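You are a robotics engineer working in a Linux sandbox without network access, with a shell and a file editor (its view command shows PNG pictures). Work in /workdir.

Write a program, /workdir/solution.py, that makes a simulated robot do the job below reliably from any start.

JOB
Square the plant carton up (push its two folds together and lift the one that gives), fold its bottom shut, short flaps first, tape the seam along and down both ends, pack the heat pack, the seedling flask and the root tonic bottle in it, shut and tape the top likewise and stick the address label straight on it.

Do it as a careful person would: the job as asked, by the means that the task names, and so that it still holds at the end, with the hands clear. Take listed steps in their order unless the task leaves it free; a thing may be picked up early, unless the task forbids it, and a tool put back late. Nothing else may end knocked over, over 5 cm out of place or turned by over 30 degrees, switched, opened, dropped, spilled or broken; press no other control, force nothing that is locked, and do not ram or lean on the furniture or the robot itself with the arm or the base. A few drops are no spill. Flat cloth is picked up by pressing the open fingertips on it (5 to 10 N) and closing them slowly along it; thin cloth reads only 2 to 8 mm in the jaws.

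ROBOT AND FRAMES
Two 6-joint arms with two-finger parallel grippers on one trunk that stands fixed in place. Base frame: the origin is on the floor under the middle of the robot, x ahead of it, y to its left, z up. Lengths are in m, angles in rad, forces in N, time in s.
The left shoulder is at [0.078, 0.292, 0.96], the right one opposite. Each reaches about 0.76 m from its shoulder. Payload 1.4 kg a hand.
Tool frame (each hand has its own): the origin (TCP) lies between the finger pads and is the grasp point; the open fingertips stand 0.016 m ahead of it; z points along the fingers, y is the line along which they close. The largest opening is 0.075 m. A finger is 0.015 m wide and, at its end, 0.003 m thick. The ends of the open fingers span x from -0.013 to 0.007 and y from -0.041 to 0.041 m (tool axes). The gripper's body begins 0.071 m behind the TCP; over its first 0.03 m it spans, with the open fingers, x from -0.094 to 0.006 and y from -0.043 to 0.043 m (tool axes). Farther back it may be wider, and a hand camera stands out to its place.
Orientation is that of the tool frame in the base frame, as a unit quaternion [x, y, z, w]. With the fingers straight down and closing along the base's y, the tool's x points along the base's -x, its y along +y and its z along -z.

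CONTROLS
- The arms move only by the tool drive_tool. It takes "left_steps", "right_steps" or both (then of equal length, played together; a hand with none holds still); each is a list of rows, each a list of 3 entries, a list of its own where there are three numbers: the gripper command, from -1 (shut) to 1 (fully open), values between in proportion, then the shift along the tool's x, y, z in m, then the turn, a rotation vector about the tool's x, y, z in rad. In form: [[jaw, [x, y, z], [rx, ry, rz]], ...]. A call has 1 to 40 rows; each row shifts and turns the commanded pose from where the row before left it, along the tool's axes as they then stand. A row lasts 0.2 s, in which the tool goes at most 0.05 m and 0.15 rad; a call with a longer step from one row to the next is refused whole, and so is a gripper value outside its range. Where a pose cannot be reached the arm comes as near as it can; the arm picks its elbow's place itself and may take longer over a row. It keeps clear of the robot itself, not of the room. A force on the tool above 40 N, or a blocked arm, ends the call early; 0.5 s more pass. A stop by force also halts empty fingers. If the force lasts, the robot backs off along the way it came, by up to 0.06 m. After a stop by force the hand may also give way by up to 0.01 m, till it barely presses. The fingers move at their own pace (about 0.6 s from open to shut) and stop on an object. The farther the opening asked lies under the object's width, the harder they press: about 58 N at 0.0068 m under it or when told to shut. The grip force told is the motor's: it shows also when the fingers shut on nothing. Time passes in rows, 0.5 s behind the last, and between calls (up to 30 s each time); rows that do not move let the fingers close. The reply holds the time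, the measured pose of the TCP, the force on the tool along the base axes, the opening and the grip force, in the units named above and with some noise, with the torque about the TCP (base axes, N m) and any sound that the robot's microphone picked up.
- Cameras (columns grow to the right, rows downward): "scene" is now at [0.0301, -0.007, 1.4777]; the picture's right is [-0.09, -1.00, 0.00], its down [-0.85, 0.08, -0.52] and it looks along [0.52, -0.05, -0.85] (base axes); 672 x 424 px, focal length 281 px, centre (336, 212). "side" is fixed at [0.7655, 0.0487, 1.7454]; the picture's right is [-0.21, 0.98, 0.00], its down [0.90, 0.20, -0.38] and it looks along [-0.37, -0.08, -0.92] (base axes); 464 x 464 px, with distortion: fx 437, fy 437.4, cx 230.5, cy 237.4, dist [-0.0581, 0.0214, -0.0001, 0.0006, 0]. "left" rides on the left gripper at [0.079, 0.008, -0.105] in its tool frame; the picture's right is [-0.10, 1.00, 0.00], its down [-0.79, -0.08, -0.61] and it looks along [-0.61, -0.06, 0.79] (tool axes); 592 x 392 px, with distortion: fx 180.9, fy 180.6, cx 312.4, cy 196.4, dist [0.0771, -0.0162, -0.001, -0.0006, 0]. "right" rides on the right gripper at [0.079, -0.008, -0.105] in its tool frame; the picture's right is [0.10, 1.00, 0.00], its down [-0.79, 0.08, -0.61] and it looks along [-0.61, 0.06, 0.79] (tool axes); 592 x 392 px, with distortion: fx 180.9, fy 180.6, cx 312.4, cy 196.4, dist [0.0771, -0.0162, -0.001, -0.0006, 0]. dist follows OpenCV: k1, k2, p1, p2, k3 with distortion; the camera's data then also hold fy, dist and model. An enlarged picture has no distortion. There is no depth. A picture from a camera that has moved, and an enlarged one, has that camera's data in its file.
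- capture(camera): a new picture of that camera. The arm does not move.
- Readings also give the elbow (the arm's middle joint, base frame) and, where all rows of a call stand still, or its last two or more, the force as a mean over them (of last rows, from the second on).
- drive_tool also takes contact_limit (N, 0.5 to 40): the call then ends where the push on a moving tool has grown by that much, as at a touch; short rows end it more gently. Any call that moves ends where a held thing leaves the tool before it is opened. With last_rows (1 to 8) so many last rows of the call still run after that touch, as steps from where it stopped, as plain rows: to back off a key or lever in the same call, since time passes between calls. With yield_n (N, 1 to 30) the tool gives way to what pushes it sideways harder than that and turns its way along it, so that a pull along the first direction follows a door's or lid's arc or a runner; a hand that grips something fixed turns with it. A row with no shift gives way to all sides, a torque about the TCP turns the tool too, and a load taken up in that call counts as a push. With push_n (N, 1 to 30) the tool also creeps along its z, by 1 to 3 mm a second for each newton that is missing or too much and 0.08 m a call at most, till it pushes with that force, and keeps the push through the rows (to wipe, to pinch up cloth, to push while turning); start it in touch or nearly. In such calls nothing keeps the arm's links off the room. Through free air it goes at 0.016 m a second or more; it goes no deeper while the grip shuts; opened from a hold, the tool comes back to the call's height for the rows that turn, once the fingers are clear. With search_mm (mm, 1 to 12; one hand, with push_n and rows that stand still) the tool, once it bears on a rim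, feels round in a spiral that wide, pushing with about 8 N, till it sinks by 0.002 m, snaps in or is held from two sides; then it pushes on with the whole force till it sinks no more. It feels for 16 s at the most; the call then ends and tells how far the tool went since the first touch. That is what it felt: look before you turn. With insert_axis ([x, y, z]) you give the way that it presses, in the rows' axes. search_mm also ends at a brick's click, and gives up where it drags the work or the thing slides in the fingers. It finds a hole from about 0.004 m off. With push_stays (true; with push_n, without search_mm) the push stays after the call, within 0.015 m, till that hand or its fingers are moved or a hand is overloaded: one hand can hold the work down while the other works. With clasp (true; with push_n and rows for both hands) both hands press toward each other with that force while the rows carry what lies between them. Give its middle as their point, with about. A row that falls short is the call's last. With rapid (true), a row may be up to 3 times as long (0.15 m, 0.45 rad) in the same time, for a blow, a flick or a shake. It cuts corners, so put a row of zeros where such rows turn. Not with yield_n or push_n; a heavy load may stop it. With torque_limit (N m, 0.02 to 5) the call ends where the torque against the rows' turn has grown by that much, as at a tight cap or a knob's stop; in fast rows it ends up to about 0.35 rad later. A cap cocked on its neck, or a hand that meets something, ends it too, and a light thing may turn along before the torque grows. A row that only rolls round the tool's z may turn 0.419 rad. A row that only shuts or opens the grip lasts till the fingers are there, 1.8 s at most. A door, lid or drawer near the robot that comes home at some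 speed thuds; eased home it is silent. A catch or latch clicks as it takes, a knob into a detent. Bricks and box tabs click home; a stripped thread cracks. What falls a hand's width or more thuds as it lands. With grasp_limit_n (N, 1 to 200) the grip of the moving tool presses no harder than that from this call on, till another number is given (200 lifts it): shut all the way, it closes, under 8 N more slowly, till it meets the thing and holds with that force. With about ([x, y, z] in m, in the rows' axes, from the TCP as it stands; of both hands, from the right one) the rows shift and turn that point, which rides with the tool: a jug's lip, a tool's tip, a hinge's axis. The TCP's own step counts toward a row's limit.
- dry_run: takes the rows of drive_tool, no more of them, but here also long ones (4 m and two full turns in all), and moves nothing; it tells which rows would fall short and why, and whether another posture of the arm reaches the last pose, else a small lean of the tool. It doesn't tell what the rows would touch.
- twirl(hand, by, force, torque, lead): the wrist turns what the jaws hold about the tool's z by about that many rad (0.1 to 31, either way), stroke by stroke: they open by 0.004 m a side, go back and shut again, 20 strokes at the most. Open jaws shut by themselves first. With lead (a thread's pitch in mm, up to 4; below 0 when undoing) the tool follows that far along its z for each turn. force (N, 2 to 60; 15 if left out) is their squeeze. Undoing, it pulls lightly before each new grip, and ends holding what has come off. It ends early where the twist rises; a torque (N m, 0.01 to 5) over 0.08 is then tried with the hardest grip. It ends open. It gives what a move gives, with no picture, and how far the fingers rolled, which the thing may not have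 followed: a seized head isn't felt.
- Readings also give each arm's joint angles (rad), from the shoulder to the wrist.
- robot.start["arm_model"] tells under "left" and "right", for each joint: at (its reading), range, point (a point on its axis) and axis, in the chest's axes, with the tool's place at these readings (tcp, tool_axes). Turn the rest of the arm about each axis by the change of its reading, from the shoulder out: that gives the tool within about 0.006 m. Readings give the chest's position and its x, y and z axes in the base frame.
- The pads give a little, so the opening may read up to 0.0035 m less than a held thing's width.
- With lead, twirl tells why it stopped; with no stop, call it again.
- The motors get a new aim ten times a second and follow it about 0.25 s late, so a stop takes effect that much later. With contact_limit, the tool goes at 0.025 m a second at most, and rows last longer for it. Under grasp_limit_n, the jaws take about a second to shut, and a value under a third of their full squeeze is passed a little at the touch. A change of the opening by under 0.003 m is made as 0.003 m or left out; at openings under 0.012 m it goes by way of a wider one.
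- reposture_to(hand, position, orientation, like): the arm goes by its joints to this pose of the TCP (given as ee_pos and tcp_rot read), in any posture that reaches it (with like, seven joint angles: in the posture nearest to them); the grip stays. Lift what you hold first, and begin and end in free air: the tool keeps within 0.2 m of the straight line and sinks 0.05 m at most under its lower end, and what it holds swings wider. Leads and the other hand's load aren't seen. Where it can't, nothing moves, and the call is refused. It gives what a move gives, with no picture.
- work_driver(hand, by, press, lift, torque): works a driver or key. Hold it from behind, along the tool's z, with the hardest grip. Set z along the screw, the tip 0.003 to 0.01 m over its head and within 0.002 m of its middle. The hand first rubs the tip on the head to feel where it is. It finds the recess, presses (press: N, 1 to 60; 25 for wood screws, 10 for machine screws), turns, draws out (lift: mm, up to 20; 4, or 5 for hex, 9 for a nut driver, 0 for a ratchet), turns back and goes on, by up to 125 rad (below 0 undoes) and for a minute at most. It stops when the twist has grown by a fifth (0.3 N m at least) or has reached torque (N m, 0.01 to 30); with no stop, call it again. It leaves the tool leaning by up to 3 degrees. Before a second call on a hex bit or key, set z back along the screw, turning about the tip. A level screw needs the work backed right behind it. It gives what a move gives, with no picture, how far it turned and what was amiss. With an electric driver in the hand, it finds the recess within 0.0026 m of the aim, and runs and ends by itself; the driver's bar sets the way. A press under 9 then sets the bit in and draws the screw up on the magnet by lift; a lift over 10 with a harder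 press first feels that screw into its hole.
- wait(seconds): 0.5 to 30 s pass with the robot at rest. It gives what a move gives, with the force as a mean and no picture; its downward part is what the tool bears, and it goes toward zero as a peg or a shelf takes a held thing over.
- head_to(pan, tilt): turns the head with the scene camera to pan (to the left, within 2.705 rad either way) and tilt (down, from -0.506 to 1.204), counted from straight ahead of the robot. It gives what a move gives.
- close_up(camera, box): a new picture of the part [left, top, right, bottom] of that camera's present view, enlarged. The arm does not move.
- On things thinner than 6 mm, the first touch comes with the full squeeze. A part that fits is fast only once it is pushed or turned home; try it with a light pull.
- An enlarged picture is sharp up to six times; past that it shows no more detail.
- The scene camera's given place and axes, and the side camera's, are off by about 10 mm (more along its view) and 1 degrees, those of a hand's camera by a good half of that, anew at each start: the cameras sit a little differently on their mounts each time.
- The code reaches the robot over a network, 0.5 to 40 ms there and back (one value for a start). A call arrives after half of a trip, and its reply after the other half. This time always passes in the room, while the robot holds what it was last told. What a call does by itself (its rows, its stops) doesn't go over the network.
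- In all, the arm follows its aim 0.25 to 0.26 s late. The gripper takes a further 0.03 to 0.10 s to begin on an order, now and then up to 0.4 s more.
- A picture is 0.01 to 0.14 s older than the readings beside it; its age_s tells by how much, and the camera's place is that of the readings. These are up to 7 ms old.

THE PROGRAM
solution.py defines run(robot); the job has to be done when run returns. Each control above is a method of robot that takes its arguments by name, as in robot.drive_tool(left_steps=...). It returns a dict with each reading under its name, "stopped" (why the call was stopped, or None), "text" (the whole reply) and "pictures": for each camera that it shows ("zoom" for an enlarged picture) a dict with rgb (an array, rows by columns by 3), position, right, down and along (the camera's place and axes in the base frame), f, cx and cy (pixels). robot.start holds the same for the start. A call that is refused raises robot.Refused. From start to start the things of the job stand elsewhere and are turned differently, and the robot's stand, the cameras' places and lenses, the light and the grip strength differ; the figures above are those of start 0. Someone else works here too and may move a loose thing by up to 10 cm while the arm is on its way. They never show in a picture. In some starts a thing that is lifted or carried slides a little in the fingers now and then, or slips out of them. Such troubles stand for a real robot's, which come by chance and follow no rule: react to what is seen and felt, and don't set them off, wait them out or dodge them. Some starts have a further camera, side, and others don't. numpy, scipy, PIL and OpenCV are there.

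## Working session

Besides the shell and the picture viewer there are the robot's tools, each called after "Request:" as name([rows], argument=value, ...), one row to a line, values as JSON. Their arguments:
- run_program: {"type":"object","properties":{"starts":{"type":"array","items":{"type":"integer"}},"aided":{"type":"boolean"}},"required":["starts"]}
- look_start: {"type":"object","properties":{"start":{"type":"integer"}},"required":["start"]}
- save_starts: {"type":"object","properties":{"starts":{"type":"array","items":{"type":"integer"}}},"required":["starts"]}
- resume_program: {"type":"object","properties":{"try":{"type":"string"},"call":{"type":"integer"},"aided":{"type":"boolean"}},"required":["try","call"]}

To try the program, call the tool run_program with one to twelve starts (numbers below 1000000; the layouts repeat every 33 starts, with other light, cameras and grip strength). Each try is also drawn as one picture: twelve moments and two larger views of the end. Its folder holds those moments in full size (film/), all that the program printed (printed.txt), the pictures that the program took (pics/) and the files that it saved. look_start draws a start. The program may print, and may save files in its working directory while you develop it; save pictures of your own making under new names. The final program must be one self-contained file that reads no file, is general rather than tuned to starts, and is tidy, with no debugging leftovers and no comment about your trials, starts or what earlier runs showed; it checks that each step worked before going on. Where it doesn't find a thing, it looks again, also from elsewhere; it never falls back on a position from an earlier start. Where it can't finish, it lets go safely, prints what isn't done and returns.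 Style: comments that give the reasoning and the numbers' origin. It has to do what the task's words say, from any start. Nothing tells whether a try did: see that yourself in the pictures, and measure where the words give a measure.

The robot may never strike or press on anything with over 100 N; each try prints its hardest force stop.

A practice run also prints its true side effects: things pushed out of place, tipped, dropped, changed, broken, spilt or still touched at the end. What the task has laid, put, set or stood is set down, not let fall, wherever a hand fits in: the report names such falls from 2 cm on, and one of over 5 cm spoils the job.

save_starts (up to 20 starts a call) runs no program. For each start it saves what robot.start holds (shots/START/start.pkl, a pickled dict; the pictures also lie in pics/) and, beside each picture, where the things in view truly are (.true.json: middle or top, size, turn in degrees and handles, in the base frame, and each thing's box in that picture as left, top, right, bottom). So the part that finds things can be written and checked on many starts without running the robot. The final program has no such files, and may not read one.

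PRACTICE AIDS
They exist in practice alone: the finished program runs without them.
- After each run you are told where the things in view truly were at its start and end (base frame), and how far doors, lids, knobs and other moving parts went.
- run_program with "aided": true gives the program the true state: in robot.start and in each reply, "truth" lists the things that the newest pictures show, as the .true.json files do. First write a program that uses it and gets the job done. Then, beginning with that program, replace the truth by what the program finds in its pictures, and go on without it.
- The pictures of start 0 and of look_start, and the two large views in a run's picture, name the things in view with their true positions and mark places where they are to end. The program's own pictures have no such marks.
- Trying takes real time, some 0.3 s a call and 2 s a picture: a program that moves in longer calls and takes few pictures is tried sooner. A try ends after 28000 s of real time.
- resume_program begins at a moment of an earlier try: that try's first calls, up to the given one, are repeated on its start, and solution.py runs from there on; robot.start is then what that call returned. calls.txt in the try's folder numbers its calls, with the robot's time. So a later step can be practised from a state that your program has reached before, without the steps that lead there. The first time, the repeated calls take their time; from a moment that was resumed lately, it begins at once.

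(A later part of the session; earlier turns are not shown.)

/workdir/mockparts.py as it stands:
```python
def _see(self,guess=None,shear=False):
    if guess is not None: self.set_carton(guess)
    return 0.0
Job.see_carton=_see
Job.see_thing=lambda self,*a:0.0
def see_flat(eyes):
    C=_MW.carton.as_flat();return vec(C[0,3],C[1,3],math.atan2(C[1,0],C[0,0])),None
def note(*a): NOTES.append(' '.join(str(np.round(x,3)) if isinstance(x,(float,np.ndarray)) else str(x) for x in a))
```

```bash
cd /workdir && cat src/i_turn.py src/j_fold.py
```

```text
# ------------------------------------------------------- turning the carton over

CLASP = 7               # N from each side: ten times what the carton's weight needs
CLASP_OPENINGS = (0.05, 0.035)          # on the end walls and on the long walls
LEVEL = 0.19            # sine of the fingers' slope: steeper than 15 degrees, their tips slide on an upright wall
TIP_CORNER = {1: vec(0.007, 0, TIP), -1: vec(-0.0065, 0, TIP)}       # on the camera's side and on the other; the pads grip there


def level_frame(carton, axis=0):
    """At the carton's middle: y along this one of its axes, to the robot's left; z up."""
    u = unit(carton.T[:3, axis] * (1, 1, 0))
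    u *= np.sign(u[1])
    return pose(carton.T[:3, 3], np.column_stack([np.cross(u, UP), u, UP]))


def heading_of(carton, axis=0):
    return math.atan2(*level_frame(carton, axis)[1::-1, 1])


def carton_way(carton, axis, xy, count, heading=math.pi / 2):
    """The carton on its way up, a quarter turn over about this axis, and down at its new place with the axis toward heading."""
    F, lift, way = level_frame(carton, axis), 0.02, []
    for s in np.linspace(0, 1, count):
        R = rot(UP, min(1, 2 * s) * (heading - heading_of(carton, axis))) @ rot(F[:3, 1], s ** 1.5 * math.pi / 2)
        way.append(Carton(R @ carton.T[:3, :3], F[:2, 3] + s * (np.asarray(xy) - F[:2, 3]), carton.angle, carton.flaps))
    top = max(c.T[2, 3] for c in way) + lift
    heights = np.interp(np.linspace(0, 1, count), (0, 0.4, 0.75, 1), (way[0].T[2, 3] + lift, top, top, way[-1].T[2, 3] + lift))
    return [carton] + [c.moved(shifted(c.T, max(z - c.T[2, 3], lift) * UP)) for c, z in zip(way, heights)] + [way[-1]]


def clasp_way(hand, cartons, axis, pitch, x, z, inward, camera_in):
    """The hand's poses with both fingertips on the wall that faces along the axis, for each of these cartons.

    The hand swivels about the line between its fingertips, to point at least that far inward and to stay near level.
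    """
    s, first, way = SIDE[hand], inv(cartons[0].T) @ level_frame(cartons[0], axis), []
    for c in cartons:
        T = c.T @ first
        slope = abs((T[:3, :3] @ rot(EY, pitch))[2, 0])
        a = max(inward, math.acos(LEVEL / max(slope, LEVEL)))
        way.append(T @ tip_pose(vec(x, s * (END, SIDE_WALL)[axis], z),
                                rot(EY, pitch) @ rot(UP, -s * a) @ frame(EX, -s * camera_in * UP), TIP_CORNER[camera_in]))
    return way


def clasp_holds(axis):
    """For each spot on the two walls, the holds there. Both hands must press at the same spot, or the carton spins.

    The two fingertips stand along the wall's length where they can: that keeps the soft tube from shearing.
    """
    if axis == 1:
        return [[(rad(pitch), -0.075, 0.028, rad(inward), camera_in) for camera_in in (-1, 1) for inward in (55, 50) for pitch in (20, 15, 10, 25)]]
    return [[(rad(pitch), x, z, rad(inward), camera_in) for camera_in in (-1, 1) for inward in (60, 70, 80, 50)
             for pitch in (0, 15, -15, -30, -45) if abs(x) + 0.026 * math.sin(rad(abs(pitch))) < 0.048]
            for x, z in ((-0.03, 0.04), (-0.02, 0.025), (-0.038, 0.05))]


class Turning(Squaring):
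    """The carton is carried and turned between both hands, as it is too wide for one and too light to grip hard."""

    def plan_turn(self, axis, xy, heading=math.pi / 2):
        states, best = carton_way(self.carton, axis, xy, 5, heading), (-1.0, None)
        for holds in clasp_holds(axis):
            i, k, room = self.best_ways({arm: [clasp_way(arm.hand, states, axis, *hold) for hold in holds] for arm in self.rig.arms},
                                        states, dict.fromkeys(self.rig.arms, CLASP_OPENINGS[axis]), 0.015)
            note("carry", i, k, room)
            if room > best[0]:
                best = (room, (holds[i], holds[k]))
            if room > 0.012:
                break
        return best

    def turn_carton(self, axis, xy, holds, heading=math.pi / 2):
        arms, way = self.rig.arms, carton_way(self.carton, axis, xy, 25, heading)
        paths = {arm: clasp_way(arm.hand, way, axis, *hold) for arm, hold in zip(arms, holds)}
        outward = {arm: [SIDE[arm.hand] * level_frame(c, axis)[:3, 1] for c in way] for arm in arms}

        def go(steps, force, away=0.0):
            return self.rig.play({arm: [shifted(paths[arm][i], away * outward[arm][i]) for i in steps] for arm in arms},
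                                 {arm: [-force * outward[arm][i] for i in steps] for arm in arms})

        for arm, hold in zip(arms, holds):
            arm.jaw, arm.push_at = jaw_for(CLASP_OPENINGS[axis]), TIP_CORNER[hold[-1]]
            self.travel(arm, shifted(paths[arm][0], 0.015 * outward[arm][0] + 0.02 * UP))
        go([0, 0], 0, 0.008)
        for arm in arms:
            arm.settle(0.002)
        go([0, 0], 0)
        go([0, 0], CLASP)
        if DEBUG: DEBUG("clasped")
        go(range(14), CLASP)
        if DEBUG: DEBUG("mid")
        go(range(14, len(way) - 1), CLASP)
        if DEBUG: DEBUG("turned")
        self.rig.move_both(*(shifted(paths[arm][-1], -0.002 * UP) for arm in arms), step=0.005, pushes=[arm.push for arm in arms])
        go([-1, -1], 0)
        go([-1, -1], 0, 0.02)
        self.set_carton(way[-1])


# ---------------------------------------------------------- folding the flaps

SHORT_FLAPS, LONG_FLAPS = (RIGHT, LEFT), (FRONT, BACK)


def with_flaps(carton, flaps, angle):
    """The carton with these of its upper flaps folded in by angle."""
    other = copy.copy(carton)
    other.flaps = {end: f.copy() for end, f in carton.flaps.items()}
    other.flaps[carton.upper_end()][list(flaps)] = angle
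    return other


def slid(carton, xy, heading, count):
    """The standing carton on its way to xy and this heading, the first state left out."""
    shift, turn = np.asarray(xy) - carton.T[:2, 3], wrap(2 * (heading - heading_of(carton))) / 2
    return [carton.changed(s * shift, s * turn) for s in np.arange(1, count + 1) / count]


def flap_frame(carton, flap):
    """At the middle of an upper flap's crease: x toward the middle of the carton, z up."""
    hinges = apply(carton.T, carton.hinges())
    a, b = hinges[flap], hinges[(flap + 1) % 4]
    inward = unit(np.cross(b - a, UP))
    inward *= np.sign(inward @ (carton.T[:3, 3] - a))
    return pose((a + b) / 2 - BOARD / 2 * inward + (HEIGHT / 2 - BOARD * (flap % 2)) * UP,
                np.column_stack([inward, np.cross(UP, inward), UP]))


def flap_grips(depth, flap):
    """Tool poses in a flap's frame that pinch it this far under its edge, the fingers coming from above or from one end."""
    return [pose((0, -side * along, FLAP - depth), pointing(side * math.pi / 2, rad(slope), roll))
            for along, slopes in ((0, (60, 45, 80)), (0.05, (60, 45, 80, 30)), (0.095, (45, 30, 22, 15)))
            for slope in slopes for side in (-1, 1) for roll in (math.pi, 0) if along < 0.06 or flap in LONG_FLAPS]


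def creasing_pose(hand, carton, lean, inward, up):
    """Fingers down astride a short wall, their middle this far inward and up from its rim; the hand leans back by lean."""
    s = SIDE[hand]
    return level_frame(carton) @ tip_pose(vec(-0.015, s * (END - BOARD / 2 - inward), HEIGHT / 2 - BOARD + up),
                                          rot(EY, -lean) @ rot(EX, -s * rad(8)) @ frame(-UP, EY))


class Folding(Turning):
    """The flaps are worked so that the forces cancel, for the light carton slides or tips under a newton."""

    def plan_pinch(self, flap, states, depth):
        """The room, the arm and its poses for holding this flap through these states of the carton, the last upright."""
        end, crease = states[-1].upper_end(), inv(states[-1].T) @ flap_frame(states[-1], flap)
        frames = [c.T @ crease @ pose(R=rot(EY, c.flaps[end][flap])) for c in states]
        ways, best = [[F @ grip for F in frames] for grip in flap_grips(depth, flap)], (-1.0,)
        free = self.carton_room(states[2::2]) + 0.005
        for arm in self.rig.arms:
            i, room = self.best_ways({arm: [[way[0] @ pose((0, 0, -0.03))] + way[::4] for way in ways]},
                                     states[:1] + states[::4], {arm: BOARD}, pinched=(flap, end))
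            note("pinch", flap, arm.hand, i, room)
            best = max(best, (min(room, free), arm, ways[i]), key=lambda b: b[0])
        return best

    def pinch_flap(self, arm, T):
        arm.jaw, arm.push_at = jaw_for(0.04), np.zeros(3)
        self.park(self.other(arm))
        self.travel(arm, T @ pose((0, 0, -0.05)))
        arm.move(T)
        arm.settle(0.002)
        note("pinch", arm.grip(jaw_for(0.0015), 10))

    def leave_flap(self, arm, carton, opening=0.04):
        """Let go, and draw the whole hand clear of the carton, which stands like this now."""
        arm.grip(jaw_for(opening))
        self.set_carton(carton)
        way = [arm.aim @ pose((0, 0, -0.04))]
        while self.things["carton"].gap(self.balls(arm, way[-1])) < 0.02 and len(way) < 6:
            way.append(lean_in(arm, shifted(way[-1], 0.02 * UP)))
        arm.move(*way, step=0.02)

    def slide_carton(self, xy, heading):
        """Slide and turn the standing carton by one of its upright flaps."""
        states = [self.carton] + slid(self.carton, xy, heading, 12)
        room, arm, way = max((self.plan_pinch(flap, states, 0.012) for flap in LONG_FLAPS), key=lambda b: b[0])
        self.pinch_flap(arm, way[0])
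        self.rig.play({arm: through(arm.aim, way[1:], 0.012, 0.06)})
        arm.settle(0.002)
        self.leave_flap(arm, states[-1])

    def right_carton(self, xy, heading):
        """From standing on an end wall: tip it over by the uppermost flap and let it down on its bottom.

        The flap bends along, which spares the wrist a third of the turn.
        """
        carton, flap = self.carton, RIGHT if self.carton.T[2, 0] < 0 else LEFT
        axis, states = level_frame(carton, 1)[:3, 1], []
        for s in np.linspace(0, 1, 17):
            R = rot(UP, s * s * wrap(heading + math.pi / 2 - heading_of(carton, 1))) @ rot(axis, s * math.pi / 2)
            states.append(Carton(R @ carton.T[:3, :3], carton.T[:2, 3] + s * (np.asarray(xy) - carton.T[:2, 3]), carton.angle, carton.flaps))
            states[-1].flaps[TOP][flap] = rad(24) * s
        room, arm, way = self.plan_pinch(flap, states, 0.02)
        self.pinch_flap(arm, way[0])
        self.rig.play({arm: way[1:9]})
        if DEBUG: DEBUG("half")
        self.rig.play({arm: through(arm.aim, way[9:], 0.015)})
        if DEBUG: DEBUG("down")
        self.leave_flap(arm, with_flaps(states[-1], [flap], 0.0))

    def crease_long_flap(self, flap, places, goal=None):
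        """Pinch the flap and roll it about its crease, pressing down so that the carton does not roll along.

        That is done at the first of these places that leaves the wrist room; then the carton is slid on to its goal.
        """
        best = (-1.0,)
        for place in places:
            states = [self.carton] + slid(self.carton, *place, 8)
            states += [with_flaps(states[-1], [flap], rad(a)) for a in (*np.linspace(6, 73, 12), 65, 57, 49, 42)]
            states += slid(states[-1], *(goal or place), 8)
            best = max(best, (*self.plan_pinch(flap, states, 0.015), states), key=lambda b: b[0])
            note("crease", place, best[0])
            if best[0] > 0.011:
                break
        room, arm, way, states = best
        self.pinch_flap(arm, way[0])
        arm.move(*way[1:9], step=0.012, turn=0.06)
        arm.move(arm.aim, push=-3 * UP)
        self.rig.play({arm: way[9:21]}, {arm: arm.push})
        self.rig.call("wait", seconds=SET_TIME)
        if DEBUG: DEBUG("bent")
        arm.move(*way[21:25])
        arm.move(*way[25:], step=0.012, turn=0.06)
        arm.settle(0.002, 2)
        if DEBUG: DEBUG("back")
        self.leave_flap(arm, states[-1], 0.02)

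    def crease_long_flaps(self, xy, heading):
        near, far = sorted(LONG_FLAPS, key=lambda flap: flap_frame(self.carton, flap)[0, 3])
        here = self.carton.T[:2, 3]
        self.crease_long_flap(far, [(here + d, rad(a)) for d in (vec(0, 0), vec(-0.02, 0)) for a in (90, 100, 80)])
        self.park()
        self.see_carton()
        self.crease_long_flap(near, [(vec(x, xy[1]), rad(a)) for x in (xy[0], xy[0] + 0.02, xy[0] + 0.04) for a in (60, 52, 68)], (xy, heading))

    def fold_short_flaps(self):
        """Fold both short flaps in, and pinch each against its wall so that it stays down."""
        arms, wide, narrow = self.rig.arms, 0.05, 0.018
        way = ((-0.045, 0.04), (wide / 2 - 0.006, 0.04), (wide / 2 - 0.006, -0.035), (narrow / 2 - 0.006, -0.035))
        leans = {arm: next((lean for lean in np.radians((17, 22, 27)) if
                            min(arm.margin(creasing_pose(arm.hand, self.carton, lean, *p)) for p in way) > 0.08), rad(32)) for arm in arms}

        def go(step, gap, force=0.0, pace=0.01):
            for arm in arms:
                arm.jaw = jaw_for(gap)
            self.rig.move_both(*(creasing_pose(arm.hand, self.carton, leans[arm], *way[step]) for arm in arms), step=pace,
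                               pushes=[-force * UP] * 2)

        for arm in arms:
            arm.jaw, arm.push_at = jaw_for(wide), TIP_MIDDLE
            self.travel(arm, creasing_pose(arm.hand, self.carton, leans[arm], *way[0]))
            arm.settle(0.002)
        go(1, wide)
        go(2, wide, 2)
        go(3, narrow, 1, 0.006)
        self.rig.call("wait", seconds=SET_TIME)
        if DEBUG: DEBUG("pinched")
        go(2, wide)
        go(1, wide, pace=0.02)
        self.set_carton(with_flaps(self.carton, SHORT_FLAPS, math.pi / 2))
```

```bash
cd /workdir && cat src/k_tape.py src/m_label.py
```

```text
# --------------------------------------------------------------------- taping
# The gun's frame lies in its handle: x toward the roller, y toward the side of the roll, z along the roll's axis.
# It lays tape toward its -y, and the blade behind the roller bites when the handle is leant far back.

ROLLER, ROLLER_RADIUS = vec(0.236, -0.033, 0), 0.012
GUN_WEIGHT, GUN_MIDDLE = 4.0, vec(0.115, 0.015, 0)
HANDLE_WIDTH = 0.022
FINGER_EDGE = vec(0.005, 0, TIP)        # where sloping fingers touch a level face
# The tape takes from about 4.5 N on and drags with 1 N. Card slides at a quarter of its load, between hand and
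# top alike, so the hand that holds the carton presses with as much as it can without counting as blocked.
WALL_PUSH, TOP_PUSH, DRAG, HOLD_PUSH = 5.7, 8.0, 1.1, 15.0
TAB = 0.055                             # how far the roller goes down each end
FIRST_LEAN, LAST_LEAN = rad(8), rad(-52)
# The wrist cannot roll far enough to hold the gun upright in the grip in which it can take it from its place,
# so the gun is laid down crosswise and taken again with the hand turned round.
WORK_GRIP = pose((0.04, 0, -0.004), frame(-UP, -EY))
CARRYING_GRIPS = [pose(WORK_GRIP[:3, 3], rot(EY, -rad(lean)) @ frame(-UP, EY)) for lean in (0, 8, 16, 24, 32, 40)]
GUN_BALLS = np.array([(x, 0, 0, 0.017) for x in np.linspace(-0.045, 0.075, 6)] + [(*ROLL, 0.03)]
                     + [(*(ROLL + vec(0.044 * math.cos(a), 0.044 * math.sin(a), z)), 0.011)
                        for a in np.arange(14) * math.pi / 7 for z in (-0.018, 0.018)]
                     + [(x, y, z, 0.012) for x, y in (ROLLER[:2], (0.215, -0.018), (0.19, -0.02), (0.195, 0.005)) for z in (-0.016, 0.016)])


def seam_frame(carton):
    """At the middle of the shut upper face: x along the seam, away from the robot, z up."""
    s = unit(carton.T[:3, 0] * (1, 1, 0))
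    s *= np.sign(s[0] + s[1])
    return pose(carton.T[:3, 3] + RIM * UP, np.column_stack([s, np.cross(UP, s), UP]))


def gun_pose(x, z, lean, y=0.0):
    """In the seam's frame: the tool that has the roller's middle at (x, y, z) and the handle leant back by lean."""
    R = rot(EY, -lean) @ np.column_stack([-UP, -EX, EY])
    return pose(vec(x, y, z) - R @ ROLLER, R) @ WORK_GRIP


def hold_pose(x, heading, slope, z=0.0):
    """In the seam's frame: the open right hand with a fingertip on each long flap."""
    return tip_pose(vec(x, 0, z), pointing(rad(heading), rad(slope), math.pi), FINGER_EDGE)


class Taping(Folding):
    """The left hand works the gun while the right hand holds the flaps down."""

    def take_gun(self, grip):
        """Returns where it lay."""
        arm = self.rig.left
        arm.jaw = OPEN
        T = self.reach_for("gun", arm, lambda: (lean_in(arm, shifted(self.places["gun"] @ grip, 0.08 * UP)), self.places["gun"] @ grip))
        self.lifted("gun")
        arm.move(shifted(T, 0.035 * UP))
        arm.settle()
        arm.move(T, step=0.012)
        arm.settle()
        note("gun", arm.grip(SHUT, 200))
        self.held["left"] = placed_balls(inv(grip), GUN_BALLS)
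        arm.load, arm.weight, arm.weight_at, arm.push_at = "gun", GUN_WEIGHT, apply(inv(grip), GUN_MIDDLE), apply(inv(grip), ROLLER)
        arm.move_by(0.04 * UP)
        arm.move(lean_in(arm, shifted(T, 0.12 * UP)))
        return T @ inv(grip)

    def lay_gun(self, G, grip):
        arm = self.rig.left
        self.travel(arm, lean_in(arm, shifted(G @ grip, 0.12 * UP)))
        arm.move(shifted(G @ grip, 0.04 * UP), shifted(G @ grip, 0.02 * UP))
        arm.settle(0.002)
        arm.move(G @ grip, step=0.005)
        arm.load, arm.weight = None, 0.0
        arm.move(arm.aim)
        arm.grip(OPEN)
        self.held["left"] = np.zeros((0, 4))
        arm.move(shifted(G @ grip, 0.035 * UP), lean_in(arm, shifted(G @ grip, 0.08 * UP)))
        self.put("gun", G)

    def carry_gun(self, G):
        """Lay the gun at G, with the fingers as upright as the reach allows. Returns where it lay."""
        arm = self.rig.left
        grip = max(CARRYING_GRIPS, key=lambda grip: min(0.12, *(arm.margin(shifted(P @ grip, 0.04 * UP)) for P in (G, self.places["gun"]))))
        was = self.take_gun(grip)
        self.lay_gun(G, grip)
        return was

    def crosswise(self):
        """A place for the gun on the free front of the bench, square to the arm and far to the left."""
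        arm, others, best = self.rig.left, [t for name, t in self.things.items() if name != "gun"], (-1.0, None)
        for x in self.table_edge + vec(-0.02, 0.005, 0.03, 0.055, 0.08):
            for y in self.bench_edge + np.arange(0.04, 0.22, 0.02):
                R = rot(UP, math.atan2(y + 0.09 - BASE_Y, x - 0.09 - BASE_X) - rad(95))
                G = pose(vec(x, y, FRAME_Z["gun"]) - R @ ROLL, R)
                room = min(clearance(placed_balls(G, GUN_BALLS), others),
                           *(self.gap(arm, shifted(G @ grip, z * UP), ("arm", "gun", "table"), MAX_OPENING)
                             for grip in (WORK_GRIP, CARRYING_GRIPS[0]) for z in (0, 0.04)))
                best = max(best, (min(room, 0.015) + 0.03 * (y - x), G), key=lambda b: b[0])
        return best[1]

    def roller(self):
        """Where the roller's middle is in the seam's frame."""
        arm = self.rig.left
        return apply(inv(self.seam) @ arm.read(), arm.push_at)

    def steer(self, x, z, lean, along, up, step=0.005):
        """Take the roller to (x, z) with this push, and keep it over the seam. Returns where it got to."""
        self.rig.left.move(self.seam @ gun_pose(x, z, lean, self.across), step=step, turn=0.07,
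                           push=self.seam[:3, :3] @ vec(along, 0, up))
        self.sounds += self.rig.reply.get("heard") or ""
        at = self.roller()
        self.across = np.clip(self.across - 0.6 * at[1], -0.015, 0.015)
        note("steer", vec(x, z, lean, along, up), at, self.rig.reply.get("heard"))
        return at

    def shut_long_flaps(self):
        """Catch both sprung flaps from above, then swing the arm aside to make room for the gun."""
        arm, S = self.rig.right, self.seam
        arm.jaw, arm.push_at = OPEN, FINGER_EDGE
        self.travel(arm, S @ hold_pose(0.04, 10, 45, 0.09))
        arm.move(S @ hold_pose(0.04, 10, 45, 0.06))
        arm.settle()
        arm.move(S @ hold_pose(0.04, 10, 45, 0.042), step=0.006)
        for z, force in ((0.03, 7), (0.015, 11), (0.0, 14)):
            arm.move(S @ hold_pose(0.04, 10, 45, z), step=0.005, push=-force * UP)
        self.rig.call("wait", seconds=SET_TIME)
        self.set_carton(with_flaps(self.carton, LONG_FLAPS, math.pi / 2))
        arm.move(S @ hold_pose(0.04, 60, 28), turn=0.06, push=-11 * UP)
        arm.move(arm.aim, push=-HOLD_PUSH * UP)

    def lift_hold(self):
        arm = self.rig.right
        arm.move(arm.aim, push=-4 * UP)
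        arm.move_by(0.05 * UP, step=0.01)

    def tape_first_end(self):
        """Up the near wall and round its edge. The soft arm would spring past the edge, so the push is eased there."""
        r, lean = ROLLER_RADIUS, FIRST_LEAN
        self.across, self.sounds = 0.0, ""
        self.travel(self.rig.left, self.seam @ gun_pose(-END - r - 0.025, -TAB, lean))
        self.rig.left.settle()
        self.steer(-END - r, -TAB, lean, 0, 0)
        wall = self.steer(-END - r, -TAB, lean, 2, 0)[0]
        self.steer(wall, -TAB, lean, 4, 0)
        self.steer(wall, -TAB, lean, WALL_PUSH, DRAG / 2)
        for z in (-0.04, -0.022, -0.008):
            at = self.steer(wall, z, lean, WALL_PUSH, DRAG)
        wall = self.steer(wall, z, lean, 2, DRAG)[0]
        while self.steer(wall, z := z + 0.004, lean, 2, DRAG)[0] < wall + 0.008 and z < 0.03:
            pass
        edge = wall + r - 0.004        # the grip gives
        for x in edge + np.arange(0.012, 0.03, 0.004):
            if self.steer(x, r, lean, DRAG / 2, -1)[0] > edge + 0.01:
                break
        for force in (4, TOP_PUSH):
            self.steer(x, r, lean, DRAG / 2, -force)
        self.steer(edge + 0.045, r, lean, DRAG / 2, -TOP_PUSH)
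        return edge

    def tape_top(self, edge):
        r = ROLLER_RADIUS
        self.lift_hold()
        self.park(self.rig.right)
        for s in np.arange(1, 6) / 5:
            self.steer(edge + 0.04 + s * (2 * END - 0.07), r, FIRST_LEAN + s * (LAST_LEAN - FIRST_LEAN), DRAG / 2, -TOP_PUSH, 0.008)
        arm, T = self.rig.right, self.seam @ hold_pose(-0.04, 20, 45)
        self.travel(arm, shifted(T, 0.03 * UP))
        arm.settle(0.002)
        arm.move(T, step=0.008, push=-3 * UP)
        arm.move(T, push=-9 * UP)
        arm.move(T, push=-HOLD_PUSH * UP)

    def tape_last_end(self, edge):
        r, lean, x = ROLLER_RADIUS, LAST_LEAN, edge - 0.014
        self.steer(x, r, lean, DRAG / 2, -TOP_PUSH)
        top = self.steer(x, r, lean, DRAG / 2, -2.5)[2]
        while self.steer(x := x + 0.004, top, lean, DRAG / 2, -2.5)[2] > top - 0.009 and x < edge + 0.03:
            pass
        for z in np.arange(-0.012, -0.03, -0.004):
            if self.steer(edge + r, z, lean, -1, -DRAG / 2)[2] < -0.01:
                break
        wall = self.steer(edge + r, z, lean, -3, -DRAG / 2)[0]
        for z in (z, -0.035, -TAB):
            self.steer(wall, z, lean, -WALL_PUSH, -DRAG / 2)
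        self.steer(wall, -TAB, lean, 0, 0)
        self.steer(wall + 0.02, -TAB + 0.01, rad(-42), 0, 0)
        self.steer(wall + 0.025, 0.06, rad(-25), 0, 0, 0.012)

    def tape_seam(self):
        self.seam = seam_frame(self.carton)
        self.shut_long_flaps()
        edge = self.tape_first_end()
        self.tape_top(edge)
        self.tape_last_end(edge + 2 * END)
        self.lift_hold()
        self.park(self.rig.right)


# ------------------------------------------------------------------ the label
# It overhangs its feeder by 0.024 m, sticks at a touch, and bends across its length in thirds. The leaflet shows
# it at mid-length of one long flap, which it all but fills.

LABEL_BEND, LABEL_HELD = 0.038, 0.013       # from its free end to the first bend, and to the fingertips
LABEL_PLACE = pose((0, 0.036, 0))           # in the seam's frame


def label_grip(slope, skew, roll):
    """In the label's frame: the tool that holds its end bent up by slope, the fingers askew by skew."""
    bend = pose((LABEL_BEND - HALF["label"][0], 0, 0), rot(EY, slope))
    return bend @ tip_pose(vec(LABEL_HELD - LABEL_BEND, 0, 0), pointing(skew, 0, roll), TIP_MIDDLE)


def laying_way(skew, roll):
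    """In the label's final frame: its far end touches first, and the hand tips up as it sinks, to keep off the carton."""
    steep = math.asin(0.47 / math.cos(skew))
    return [tip_pose(vec(-0.04 - 0.004 * s, 0, z), rot(EY, rad(10) + s * (steep - rad(10))) @ pointing(skew, 0, roll), TIP_MIDDLE)
            for s, z in ((0, 0.06), (0, 0.04), (0.35, 0.025), (0.75, 0.014), (1, 0.011))]


class Labelling(Packing):
    """The right hand takes the label by its free end, lays it on, and presses it down."""

    def label_way(self, slope, skew, roll):
        """To look from, to come in level with the jaws round the label's end, and to hold it."""
        L, grip = self.places["label"], label_grip(slope, skew, roll)
        level = tip_pose(vec(LABEL_HELD - 0.003 - HALF["label"][0], 0, 0.002), grip[:3, :3], TIP_MIDDLE)
        return [L @ T for T in (shifted(level, (-0.03, 0, 0.025)), shifted(level, (-0.03, 0, 0)), level, grip)]

    def plan_label(self, goal):
        arm, best = self.rig.right, (-1.0, None)
        for hold in [np.radians((slope, skew, roll)) for skew in (0, 15, -15, 30, -30) for slope in (25, 35, 15, 45, 5, 55) for roll in (90, -90)]:
            room = min(*(self.gap(arm, T, ("arm", "label"), 0.03) for T in self.label_way(*hold)),
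                       *(self.gap(arm, goal @ T, ("arm", "label", "carton"), 0.0) for T in laying_way(*hold[1:])))
            best = max(best, (min(room, 0.008), hold), key=lambda b: b[0])
            if room >= 0.008:
                break
        note("label plan", best[0], np.degrees(best[1]))
        return best[1]

    def stick_label(self):
        arm, goal = self.rig.right, seam_frame(self.carton) @ LABEL_PLACE
        arm.jaw, arm.push_at = jaw_for(0.03), TIP_MIDDLE
        self.reach_for("label", arm, lambda: self.label_way(*self.plan_label(goal))[::3])
        hold = self.plan_label(goal)
        way, back = self.label_way(*hold), -self.places["label"][:3, 0]
        self.travel(arm, way[0])
        arm.move(way[1])
        arm.settle()
        self.lifted("label")
        arm.move(way[2], step=0.008)
        arm.jaw = jaw_for(0.012)
        arm.move(way[3], step=0.005)
        arm.grip(SHUT, 10)
        arm.move(shifted(way[3], 0.01 * UP + 0.015 * back), shifted(way[3], 0.1 * UP + 0.04 * back), step=0.008)
        self.held["right"] = placed_balls(inv(label_grip(*hold) @ pose()), np.array([(x, y, -0.3 * (x + 0.02), 0.01) for x in (0, 0.055) for y in (-0.03, 0.03)]))
        way = [goal @ T for T in laying_way(*hold[1:])]
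        self.travel(arm, shifted(way[0], 0.03 * UP))
        arm.move(way[0])
        arm.settle()
        if DEBUG: DEBUG("hover")
        arm.move(*way[1:], step=0.005)
        arm.grip(jaw_for(0.008))
        self.held["right"] = np.zeros((0, 4))
        back = -goal[:3, 0]
        arm.move(shifted(way[-1], 0.03 * back), step=0.005)
        arm.move_by(0.03 * back + 0.04 * UP)

    def press_label(self):
        """Dab it down all over; a stroke would drag the light carton along."""
        arm, goal = self.rig.right, seam_frame(self.carton) @ LABEL_PLACE
        for opening in (0.0, 0.046):
            arm.jaw, arm.push_at = jaw_for(opening), FINGER_EDGE
            spots = [goal @ hold_pose(x, 0, 55) for x in np.linspace(0.048, -0.048, 6)]
            self.travel(arm, shifted(spots[0], 0.025 * UP))
            self.rig.play({arm: [shifted(T, z * UP) for T in spots for z in (0.015, 0.004, 0, 0, 0, 0.004, 0.015)]},
                          {arm: [-force * UP for _ in spots for force in (0, 0, 4, 7, 7, 2, 0)]})
        arm.move_by(0.03 * UP)
```

```bash
cd /workdir && cat src/f_carton.py src/dev.py
```

```text
# ---------------------------------------------------------------- the carton

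END, SIDE_WALL, RIM = LENGTH / 2 + BOARD, WIDTH / 2 + BOARD, HEIGHT / 2 + BOARD / 2     # outer half sizes when shut
TOP, BOTTOM = 1, -1
FRONT, RIGHT, BACK, LEFT = range(4)
LYING = np.column_stack([EY, UP, EX])       # the carton's axes as it lies at first, its bottom toward the robot


class Carton:
    """Four walls hinged into a loop, with a flap at each end of each.

    T is its middle: x along the long walls, y from the front wall to the back wall, z toward the top flaps.
    angle is 0 when flat and a right angle when square; flaps[end] holds how far each flap is folded in.
    """

    def __init__(self, R, xy, angle=math.pi / 2, flaps=None):
        self.angle = angle
        self.flaps = {TOP: np.zeros(4), BOTTOM: np.zeros(4)} if flaps is None else {e: f.copy() for e, f in flaps.items()}
        self.T = pose((*xy[:2], 0.0), R)
        self.T[2, 3] = TABLE - self.plates()[..., 2].min()

    def hinges(self):
        """The four creases between the walls, from the left fold round by the front wall."""
        rise = WIDTH / 2 * vec(-math.cos(self.angle), math.sin(self.angle), 0)
        return np.array([s * LENGTH / 2 * EX + r * rise for s, r in ((1, -1), (-1, -1), (-1, 1), (1, 1))])

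    def plates(self):
        """The eight corners of each wall and flap."""
        hinges, out = self.hinges(), []
        for i in range(4):
            a, b = hinges[i], hinges[(i + 1) % 4]
            along = unit(b - a)
            normal = vec(-along[1], along[0], 0)
            short = BOARD * (i % 2)                     # the short flaps hinge one board lower, and are longer
            ends = np.array([a, b]) + BOARD / 2 * normal
            out.append((ends, -(HEIGHT / 2 - short) * UP, (HEIGHT - 2 * short) * UP, normal))
            for end in (TOP, BOTTOM):
                c, s = math.cos(self.flaps[end][i]), math.sin(self.flaps[end][i])
                out.append((ends + 0.003 * np.array([along, -along]), end * (HEIGHT / 2 - short) * UP,
                            (FLAP + short) * (end * c * UP - s * normal), c * normal + end * s * UP))
        ends, start, reach, normal = (np.array(a) for a in zip(*out))
        corner = (ends[:, :, None, None] + start[:, None, None, None] + vec(0, 1)[:, None, None] * reach[:, None, None, None]
                  + vec(-1, 1)[:, None] * BOARD / 2 * normal[:, None, None, None])
        return apply(self.T, corner.reshape(12, 8, 3))

    def gaps(self, balls, but=None):
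        """Each ball's distance from the nearest wall or flap, leaving out the flap but (its wall and end)."""
        plates = self.plates()
        if but is not None:
            plates = np.delete(plates, 3 * but[0] + (1 if but[1] == TOP else 2), 0)
        axes = np.stack([plates[:, i] - plates[:, 0] for i in (4, 2, 1)], 1)
        size = np.linalg.norm(axes, axis=2)
        p = np.einsum("pij,pbj->pbi", axes / size[..., None], balls[:, :3] - plates.mean(1)[:, None])
        return np.linalg.norm(np.maximum(np.abs(p) - size[:, None] / 2, 0), axis=2).min(0) - balls[:, 3]

    def upper_end(self):
        return TOP if self.T[2, 2] > 0 else BOTTOM

    def moved(self, T):
        """The same carton with its middle at T, on the table or not."""
        other = copy.copy(self)
        other.T = T
        return other

    def changed(self, shift=(0, 0), turn=0.0, angle=0.0):
        return Carton(rot(UP, turn) @ self.T[:3, :3], self.T[:2, 3] + shift, self.angle + angle, self.flaps)

    def hull(self):
        p = apply(inv(self.T), self.plates().reshape(-1, 3))
        return Thing(self.T @ pose((p.max(0) + p.min(0)) / 2), (p.max(0) - p.min(0)) / 2)

    def as_flat(self):
        """While it lies on its front wall: the frame that it would have if it fell flat."""
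        R = self.T[:3, :3] @ LYING.T
        p = apply(self.T, self.hinges()[0]) - FLAT_HALF[1] * R[:, 1]
        return pose((*p[:2], TABLE), R)


def lying(C, angle):
    """The carton opened by angle from its flat place C."""
    return Carton(C[:3, :3] @ LYING, apply(C, (0, WIDTH / 2 * (1 - math.cos(angle)), 0)), angle)


def covered(view, balls, margin):
    """The pixels that these balls may hide."""
    mask = np.zeros(view.rgb.shape[:2], np.uint8)
    depth = apply(inv(view.T), balls[:, :3])[:, 2]
    for uv, d, r in zip(view.project(balls[:, :3]), depth, balls[:, 3]):
        if d > 0.02 and np.abs(uv).max() < 5000:
            cv2.circle(mask, (int(uv[0]), int(uv[1])), int(view.f[0] * (r + margin) / d), 1, -1)
    return mask > 0


def card_evidence(view, arms):
    """1 where the picture shows card, lit or shaded, -1 where not, and 0 where an arm may hide it."""
    h, s, v = hsv_of(view.rgb)
    card = np.clip((s - 0.33) / 0.1, -1, 1)
    card = np.minimum(card, np.clip((16 - np.abs(h - 31)) / 4, -1, 1))
    card = np.minimum(card, np.clip((v - 0.05) / 0.03, -1, 1))
    card[(s > 0.76) & (v > 0.4)] = -1       # the heat pack's orange
    card[covered(view, arms, 0.03) & (card < 0)] = 0
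    return card


def outline(view, plates, shrink=1):
    mask = np.zeros((int(view.size[1]) // shrink, int(view.size[0]) // shrink), np.uint8)
    for uv in view.project(plates):
        points = np.round(((uv + 0.5) / shrink - 0.5) * 16).astype(np.int32)
        cv2.fillConvexPoly(mask, cv2.convexHull(points), 1, cv2.LINE_8, 4)
    return mask


def climb(score, x, steps, rounds):
    """Pattern search: try each step both ways, then halve the steps."""
    x, steps = np.array(x, float), np.array(steps, float)
    best = score(x)
    for _ in range(rounds):
        for _ in range(12):
            before = best
            for step in steps:
                for sign in (1, -1):
                    value = score(x + sign * step)
                    if value > best:
                        x, best = x + sign * step, value
                        break
            if best == before:
                break
        steps = steps / 2
    return x, best


def fit_carton(view, hidden, guess, shear=False, far=False):
    """The carton whose outline covers most card, and the share of that outline that shows card."""
    evidence = card_evidence(view, hidden)

    def made(x):
        return guess.changed(x[:2], x[2], x[3])

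    def scorer(shrink):
        small = cv2.resize(evidence, None, fx=1 / shrink, fy=1 / shrink, interpolation=cv2.INTER_AREA)
        return lambda x: float(small[:int(view.size[1]) // shrink, :int(view.size[0]) // shrink]
                               [outline(view, made(x).plates(), shrink) > 0].sum())

    along = guess.T[:2, 0]
    steps = [(0.01, 0, 0, 0), (0, 0.01, 0, 0), (0, 0, 0.08, 0)]
    if shear:       # either long wall may be the one that is best seen
        steps += [(0, 0, 0, 0.1), (*(0.0075 * along), 0, 0.1), (*(-0.0075 * along), 0, 0.1)]
    starts = [np.zeros(4)]
    if far:
        starts += [vec(a, b, 0, 0) for a in (-0.07, 0, 0.07) for b in (-0.07, 0, 0.07) if a or b]
    coarse = scorer(1 if far else 2)
    x = max((climb(coarse, x, steps, 2) for x in starts), key=lambda r: r[1])[0]
    carton = made(climb(scorer(1), x, np.array(steps) / 4, 3)[0])
    seen = evidence[(outline(view, carton.plates()) > 0) & (evidence != 0)]
    return carton, (np.mean(seen > 0) if len(seen) > 300 else 0.0)

import pickle, sys, time as _time
np.set_printoptions(precision=4,suppress=True,linewidth=170)
_LOG=open('log.txt','w')
_REC=[]
_N0=0
_STATE=None
def ncall(): return _N0+len(_REC)
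def log(*a):
    print(*a,file=_LOG); _LOG.flush()
_call=Rig.call
def _c(self,name,**args):
    r=_call(self,name,**args)
    _REC.append(dict(n=ncall()+1,name=name,args=args,aim={a.hand:a.aim for a in self.arms},told={a.hand:a.told for a in self.arms},r={k:v for k,v in r.items() if k!='pictures'},last={k:v for k,v in self.reply.items() if k not in('pictures','arm_model','truth','text')},
        pics={c:{a:b for a,b in p.items() if a!='rgb'} for c,p in r['pictures'].items()}))
    if r['stopped'] or 'out of reach' in r['text']:
        log('  !! call',ncall(),name,r['stopped'],[l for l in r['text'].split('\n') if 'reach' in l])
    return r
Rig.call=_c
def st(tag,*arms,C=None,at=None):
    for a in arms or _W.rig.arms:
        M=a.read();p=apply(M,a.push_at if at is None else at)
        log('[%d]'%ncall(),tag,a.hand[0],'tip',(p if C is None else apply(inv(C),p)).round(4),'m-a',((M[:3,3]-a.aim[:3,3])*1000).round(0),'a%.1f'%math.degrees(apart(M,a.aim)[1]),'F',a.force(),'op %.4f'%a.opening())
def truth(rig,keys=None):
    for r in _REC[::-1]:
        if 'truth' in r['r']: return {t['name']:t for t in r['r']['truth']}
    return {t['name']:t for t in rig.robot.start['truth']}
def tr(rig,tag=''):
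    t=truth(rig)
    c=t.get('plant carton',{})
    log('   T',tag,c.get('centre'),c.get('yaw'),c.get('tilt'),{''.join(x[0] for x in k.split()[2:]).replace('bbf','Kb').replace('btf','Kt').replace('fbf','Fb').replace('ftf','Ft').replace('lbf','Lb').replace('ltf','Lt').replace('rbf','Rb').replace('rtf','Rt'):v['now'] for k,v in sorted(t.items()) if 'now' in v and 'plant carton' in k})
def dump():
    pickle.dump(_REC,open('rec.pkl','wb'))
def zoom_at(rig,cam,p,half,name=None):
    if cam not in _W.eyes.wide: _W.eyes.wide[cam]=View(rig.picture(cam))
    v=_W.eyes.wide[cam] if cam=='side' else _W.eyes.lens(cam)
    u=v.project(np.array(p));r=v.f[0]*half/apply(inv(v.T),p)[2];rx=r*v.size[0]/v.size[1]
    pic=rig.picture(cam,[max(0,u[0]-rx),max(0,u[1]-r),min(v.size[0],u[0]+rx),min(v.size[1],u[1]+r)])
    if name: cv2.imwrite(name+'.png',pic['rgb'][:,:,::-1])
    return pic
def snap(rig,name,p=(0.42,0.03,0.82),half=0.22,cams=('scene','side')):
    ims=[]
    for cam in cams:
        try:
            if cam in HANDS: im=rig.picture(cam)['rgb']
            else: im=zoom_at(rig,cam,p,half)['rgb']
        except Exception as e:
            log('snap',cam,e); continue
        ims.append(cv2.resize(im,(im.shape[1]*424//im.shape[0],424),interpolation=cv2.INTER_AREA))
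    im=np.hstack(ims)[:,:,::-1].copy()
    cv2.putText(im,name+' [%d]'%ncall(),(5,18),0,0.6,(0,255,255),2)
    cv2.imwrite('s_%03d_%s.png'%(ncall(),name),im)
def note(*a): log('[%d]'%ncall(),*a)
_FT=find_thing;_NV=[0]
def find_thing(view,name,region,yaws=None):
    r=_FT(view,name,region,yaws)
    if (r[1]<0.75 or view.f[0]<200) and _NV[0]<40:
        _NV[0]+=1;t=truth(_W.rig) if aided(_W) else {}
        pickle.dump((view.__dict__,name,region,r,_W.places.get(name),t),open('v_%03d_%s.pkl'%(ncall(),name[:4]),'wb'))
    return r
class W: pass
import io
class _P(pickle.Pickler):
    def persistent_id(self,o):
        if o is _W.rig.robot: return 'robot'
        if isinstance(o,type) and globals().get(o.__name__) is o and o.__name__ in _OWN: return 'c:'+o.__name__
        if isinstance(o,np.ndarray) and o.ndim==3 and o.dtype==np.uint8: return 'img'
def _load(b,robot):
    class U(pickle.Unpickler):
        def persistent_load(self,k): return robot if k=='robot' else None if k=='img' else globals()[k[2:]]
    return U(io.BytesIO(b)).load()
def ckpt(w,name):
    reply=w.rig.reply;w.rig.reply={k:v for k,v in reply.items() if k not in('pictures','arm_model','truth','text')}
    f=io.BytesIO();_P(f,4).dump(w.__dict__);w.rig.reply=reply
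    pickle.dump((ncall(),f.getvalue()),open('ck_%s.pkl'%name,'wb'))
    log('CKPT',name,ncall())
_OWN=('Carton','Thing','Room','Rig','Arm','Eyes','View','Job')
def run(robot):
    global _N0
    w=Job.__new__(Job) if 'Job' in globals() else W()
    if _STATE:
        _N0,b=pickle.loads(_STATE);w.__dict__.update(_load(b,robot))
        if 'left_ee_pos' in robot.start: w.rig.reply=robot.start
    elif 'Job' in globals(): w.__init__(robot)
    else:
        w.rig=Rig(robot); w.eyes=Eyes(w.rig)
    global _W; _W=w
    try: main(w)
    except Exception:
        import traceback; log(traceback.format_exc()); print('EXC',traceback.format_exc().strip().split(chr(10))[-1][:100])
    finally: dump()
_NAMES={'heat pack':'heat pack','seedling flask':'flask','root tonic bottle':'bottle','address label':'label','green tape gun':'gun'}
def aided(w): return 'truth' in w.rig.robot.start or any('truth' in r['r'] for r in _REC)
def tt(w):
    if not aided(w): return
    t=truth(w.rig);tr(w.rig)
    log('   I',' '.join('%s %s y%.0f t%.0f;'%(n,np.round(t[k]['handles'][0] if n=='gun' else t[k]['centre'],3).tolist(),t[k]['yaw'],t[k].get('tilt',0)) for k,n in _NAMES.items() if k in t))
```

```bash
cd /workdir && cat tools.py | head -70; cat src/a_kin.py | sed -n 1,143p | grep -n "^def \|^[A-Z_]* =" 
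```

```text
import json,glob,pickle,os,sys
for _f in ("/tmp/a.png","/tmp/b.png"):
    if os.path.exists(_f): os.remove(_f)
for f in sorted(glob.glob('/workdir/src/[a-d]_*.py'))+sorted(glob.glob('/workdir/src/[e-y]_*.py')): exec(compile(open(f).read(),f,'exec'))
np.set_printoptions(precision=4,suppress=True,linewidth=170)
def lastrun(k=1): return sorted(glob.glob('/workdir/runs/*'),key=lambda s:int(s.split('/')[-1].split('_')[0]))[-k]
def rundir(n): return glob.glob('/workdir/runs/%03d_*'%n)[0]
def loadpic(f):
    d=json.load(open(f[:-4]+'.json')); d['rgb']=cv2.imread(f)[:,:,::-1].copy(); return d
def save(im,f='/tmp/a.png'): cv2.imwrite(f,im[:,:,::-1] if im.ndim==3 else im)
def ortho(v,x0,x1,y0,y1,z,res=0.0005,grid=0.05):
    xs=np.arange(x1,x0,-res);ys=np.arange(y1,y0,-res)
    P=np.stack(np.broadcast_arrays(xs[:,None],ys[None,:],z),-1)
    im=v.sample(v.rgb,P)
    if grid:
        for x in np.arange(math.ceil(x0/grid)*grid,x1,grid):
            r=int(round((x1-x)/res));cv2.line(im,(0,r),(im.shape[1],r),(0,255,255),1) if 0 else im.__setitem__((slice(r,r+1),slice(None,None,6)),(0,255,255));cv2.putText(im,'%.2f'%x,(0,r-2),0,0.4,(255,255,0),1)
        for y in np.arange(math.ceil(y0/grid)*grid,y1,grid):
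            c=int(round((y1-y)/res));im[::6,c:c+1]=(0,255,255);cv2.putText(im,'%.2f'%y,(c+2,12),0,0.4,(255,255,0),1)
    return im
def note(*a): print(*a)
def rundir(n,start=None): return glob.glob('/workdir/runs/%03d_start%s'%(n,'*' if start is None else start))[0]
def recpics(R):
    """records of a run with their pictures attached"""
    rec=pickle.load(open(R+'/rec.pkl','rb'));fs=sorted((f for f in glob.glob(R+'/pics/*.png') if not os.path.basename(f).startswith('000')),key=lambda f:int(os.path.basename(f).split('_')[0]))
    rs=[r for r in rec if r['pics']];fs=fs[len(fs)-len(rs):]
    for r,f in zip(rs,fs): r['file']=f
    return rs
def mpose(r,h): return pose(r['last'][h+'_ee_pos'],Rotation.from_quat(r['last'][h+'_tcp_rot']).as_matrix())
def truth0(start):
    th={}
    for f in glob.glob(f'/workdir/shots/{start}/pics/*.true.json'):
        for t in json.load(open(f))['things']: th[t['name']]=t
    return th
def true_flat(start):
    t=truth0(start)['plant carton inside'];yaw=rad(t['yaw']+90)
    return vec(*apply(flat_pose(*t['top'][:2],yaw),(0.0495,-0.075,0))[:2],yaw)

class _W: pass
def loadck(n,name,start=None):
    import io
    N0,b=pickle.load(open(rundir(n,start)+'/ck_%s.pkl'%name,'rb'));w=Job.__new__(Job) if 'Job' in globals() else _W()
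    class U(pickle.Unpickler):
        def persistent_load(self,k): return None if k in('robot','img') else globals()[k[2:]]
    w.__dict__.update(U(io.BytesIO(b)).load());return w
def recview(w,r):
    """calibrated View of a recorded picture"""
    w.rig.reply=r['last'];return w.eyes.placed(r['args']['camera'],loadpic(r['file']))
def planeview(v,M,a0,a1,b0,b1,z,res=0.00025,grid=0.01,lab=2):
    a=np.arange(a0,a1,res);b=np.arange(b0,b1,res)
    P=np.stack(np.broadcast_arrays(a[None,:],b[:,None],z),-1)
    im=v.sample(v.rgb,apply(M,P));k=int(round(grid/res))
    for i in range(0,len(a),k):
        im[::4,i]=(0,255,255)
        if i%(k*lab)==0: cv2.putText(im,'%d'%round(a[i]*1000),(i,10),0,0.35,(255,255,0))
    for i in range(0,len(b),k):
        im[i,::4]=(0,255,255)
        if i%(k*lab)==0: cv2.putText(im,'%d'%round(b[i]*1000),(0,i),0,0.35,(255,255,0))
    return im
def things0(start):
    t=truth0(start);out={}
    for k in ('heat pack','seedling flask','root tonic bottle','label feeder','address label','green tape gun'):
        if k in t: out[k]=Thing(flat_pose(*t[k]['centre'][:2],rad(t[k]['yaw']),t[k]['centre'][2]),np.array(t[k]['size'])/2,k[0] in 'sr')
    return out
def job0(start):
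    w=Job.__new__(Job);names={'heat pack':'heat pack','seedling flask':'flask','root tonic bottle':'bottle','label feeder':'feeder','address label':'label','green tape gun':'gun'}
    w.things={names[k]:t for k,t in things0(start).items()}
    l=w.things['label'];w.things['feeder']=Thing(pose(l.T[:3,3]*(1,1,0)+(0,0,0.7775),l.T[:3,:3])@pose((0,0.026,0)),(0.06,0.059,0.0375))
    return w
def offline(n,name,start=None):
11:UP = np.array([0.0, 0.0, 1.0])
12:EX = np.array([1.0, 0.0, 0.0])
13:EY = np.array([0.0, 1.0, 0.0])
17:def vec(*a):
21:def unit(v):
26:def rot(axis, angle):
30:def rotvec(R):
34:def wrap(a):
38:def pose(p=0.0, R=np.eye(3)):
45:def inv(T):
49:def apply(T, p):
53:def shifted(T, d):
57:def turned(T, point, axis, angle):
63:def frame(z, y):
70:def blend(A, B, s):
75:def apart(A, B):
85:SIDE = {"left": 1.0, "right": -1.0}
89:Q_LOW = vec(-2.58, -1.536, 0.035, -1.536, -1.536, -2.059)
90:Q_HIGH = vec(2.58, 2.059, 3.054, 1.536, 1.536, 2.059)
91:TOOL_AT_ZERO = np.array([[0, 0, 1], [0, 1, 0], [-1, 0, 0]], float)
94:def joints_of(hand, reading):
99:def reading_of(hand, q):
104:def chain(hand, q):
121:def fk(hand, q):
125:def ik(hand, T, offset=0.0):
```

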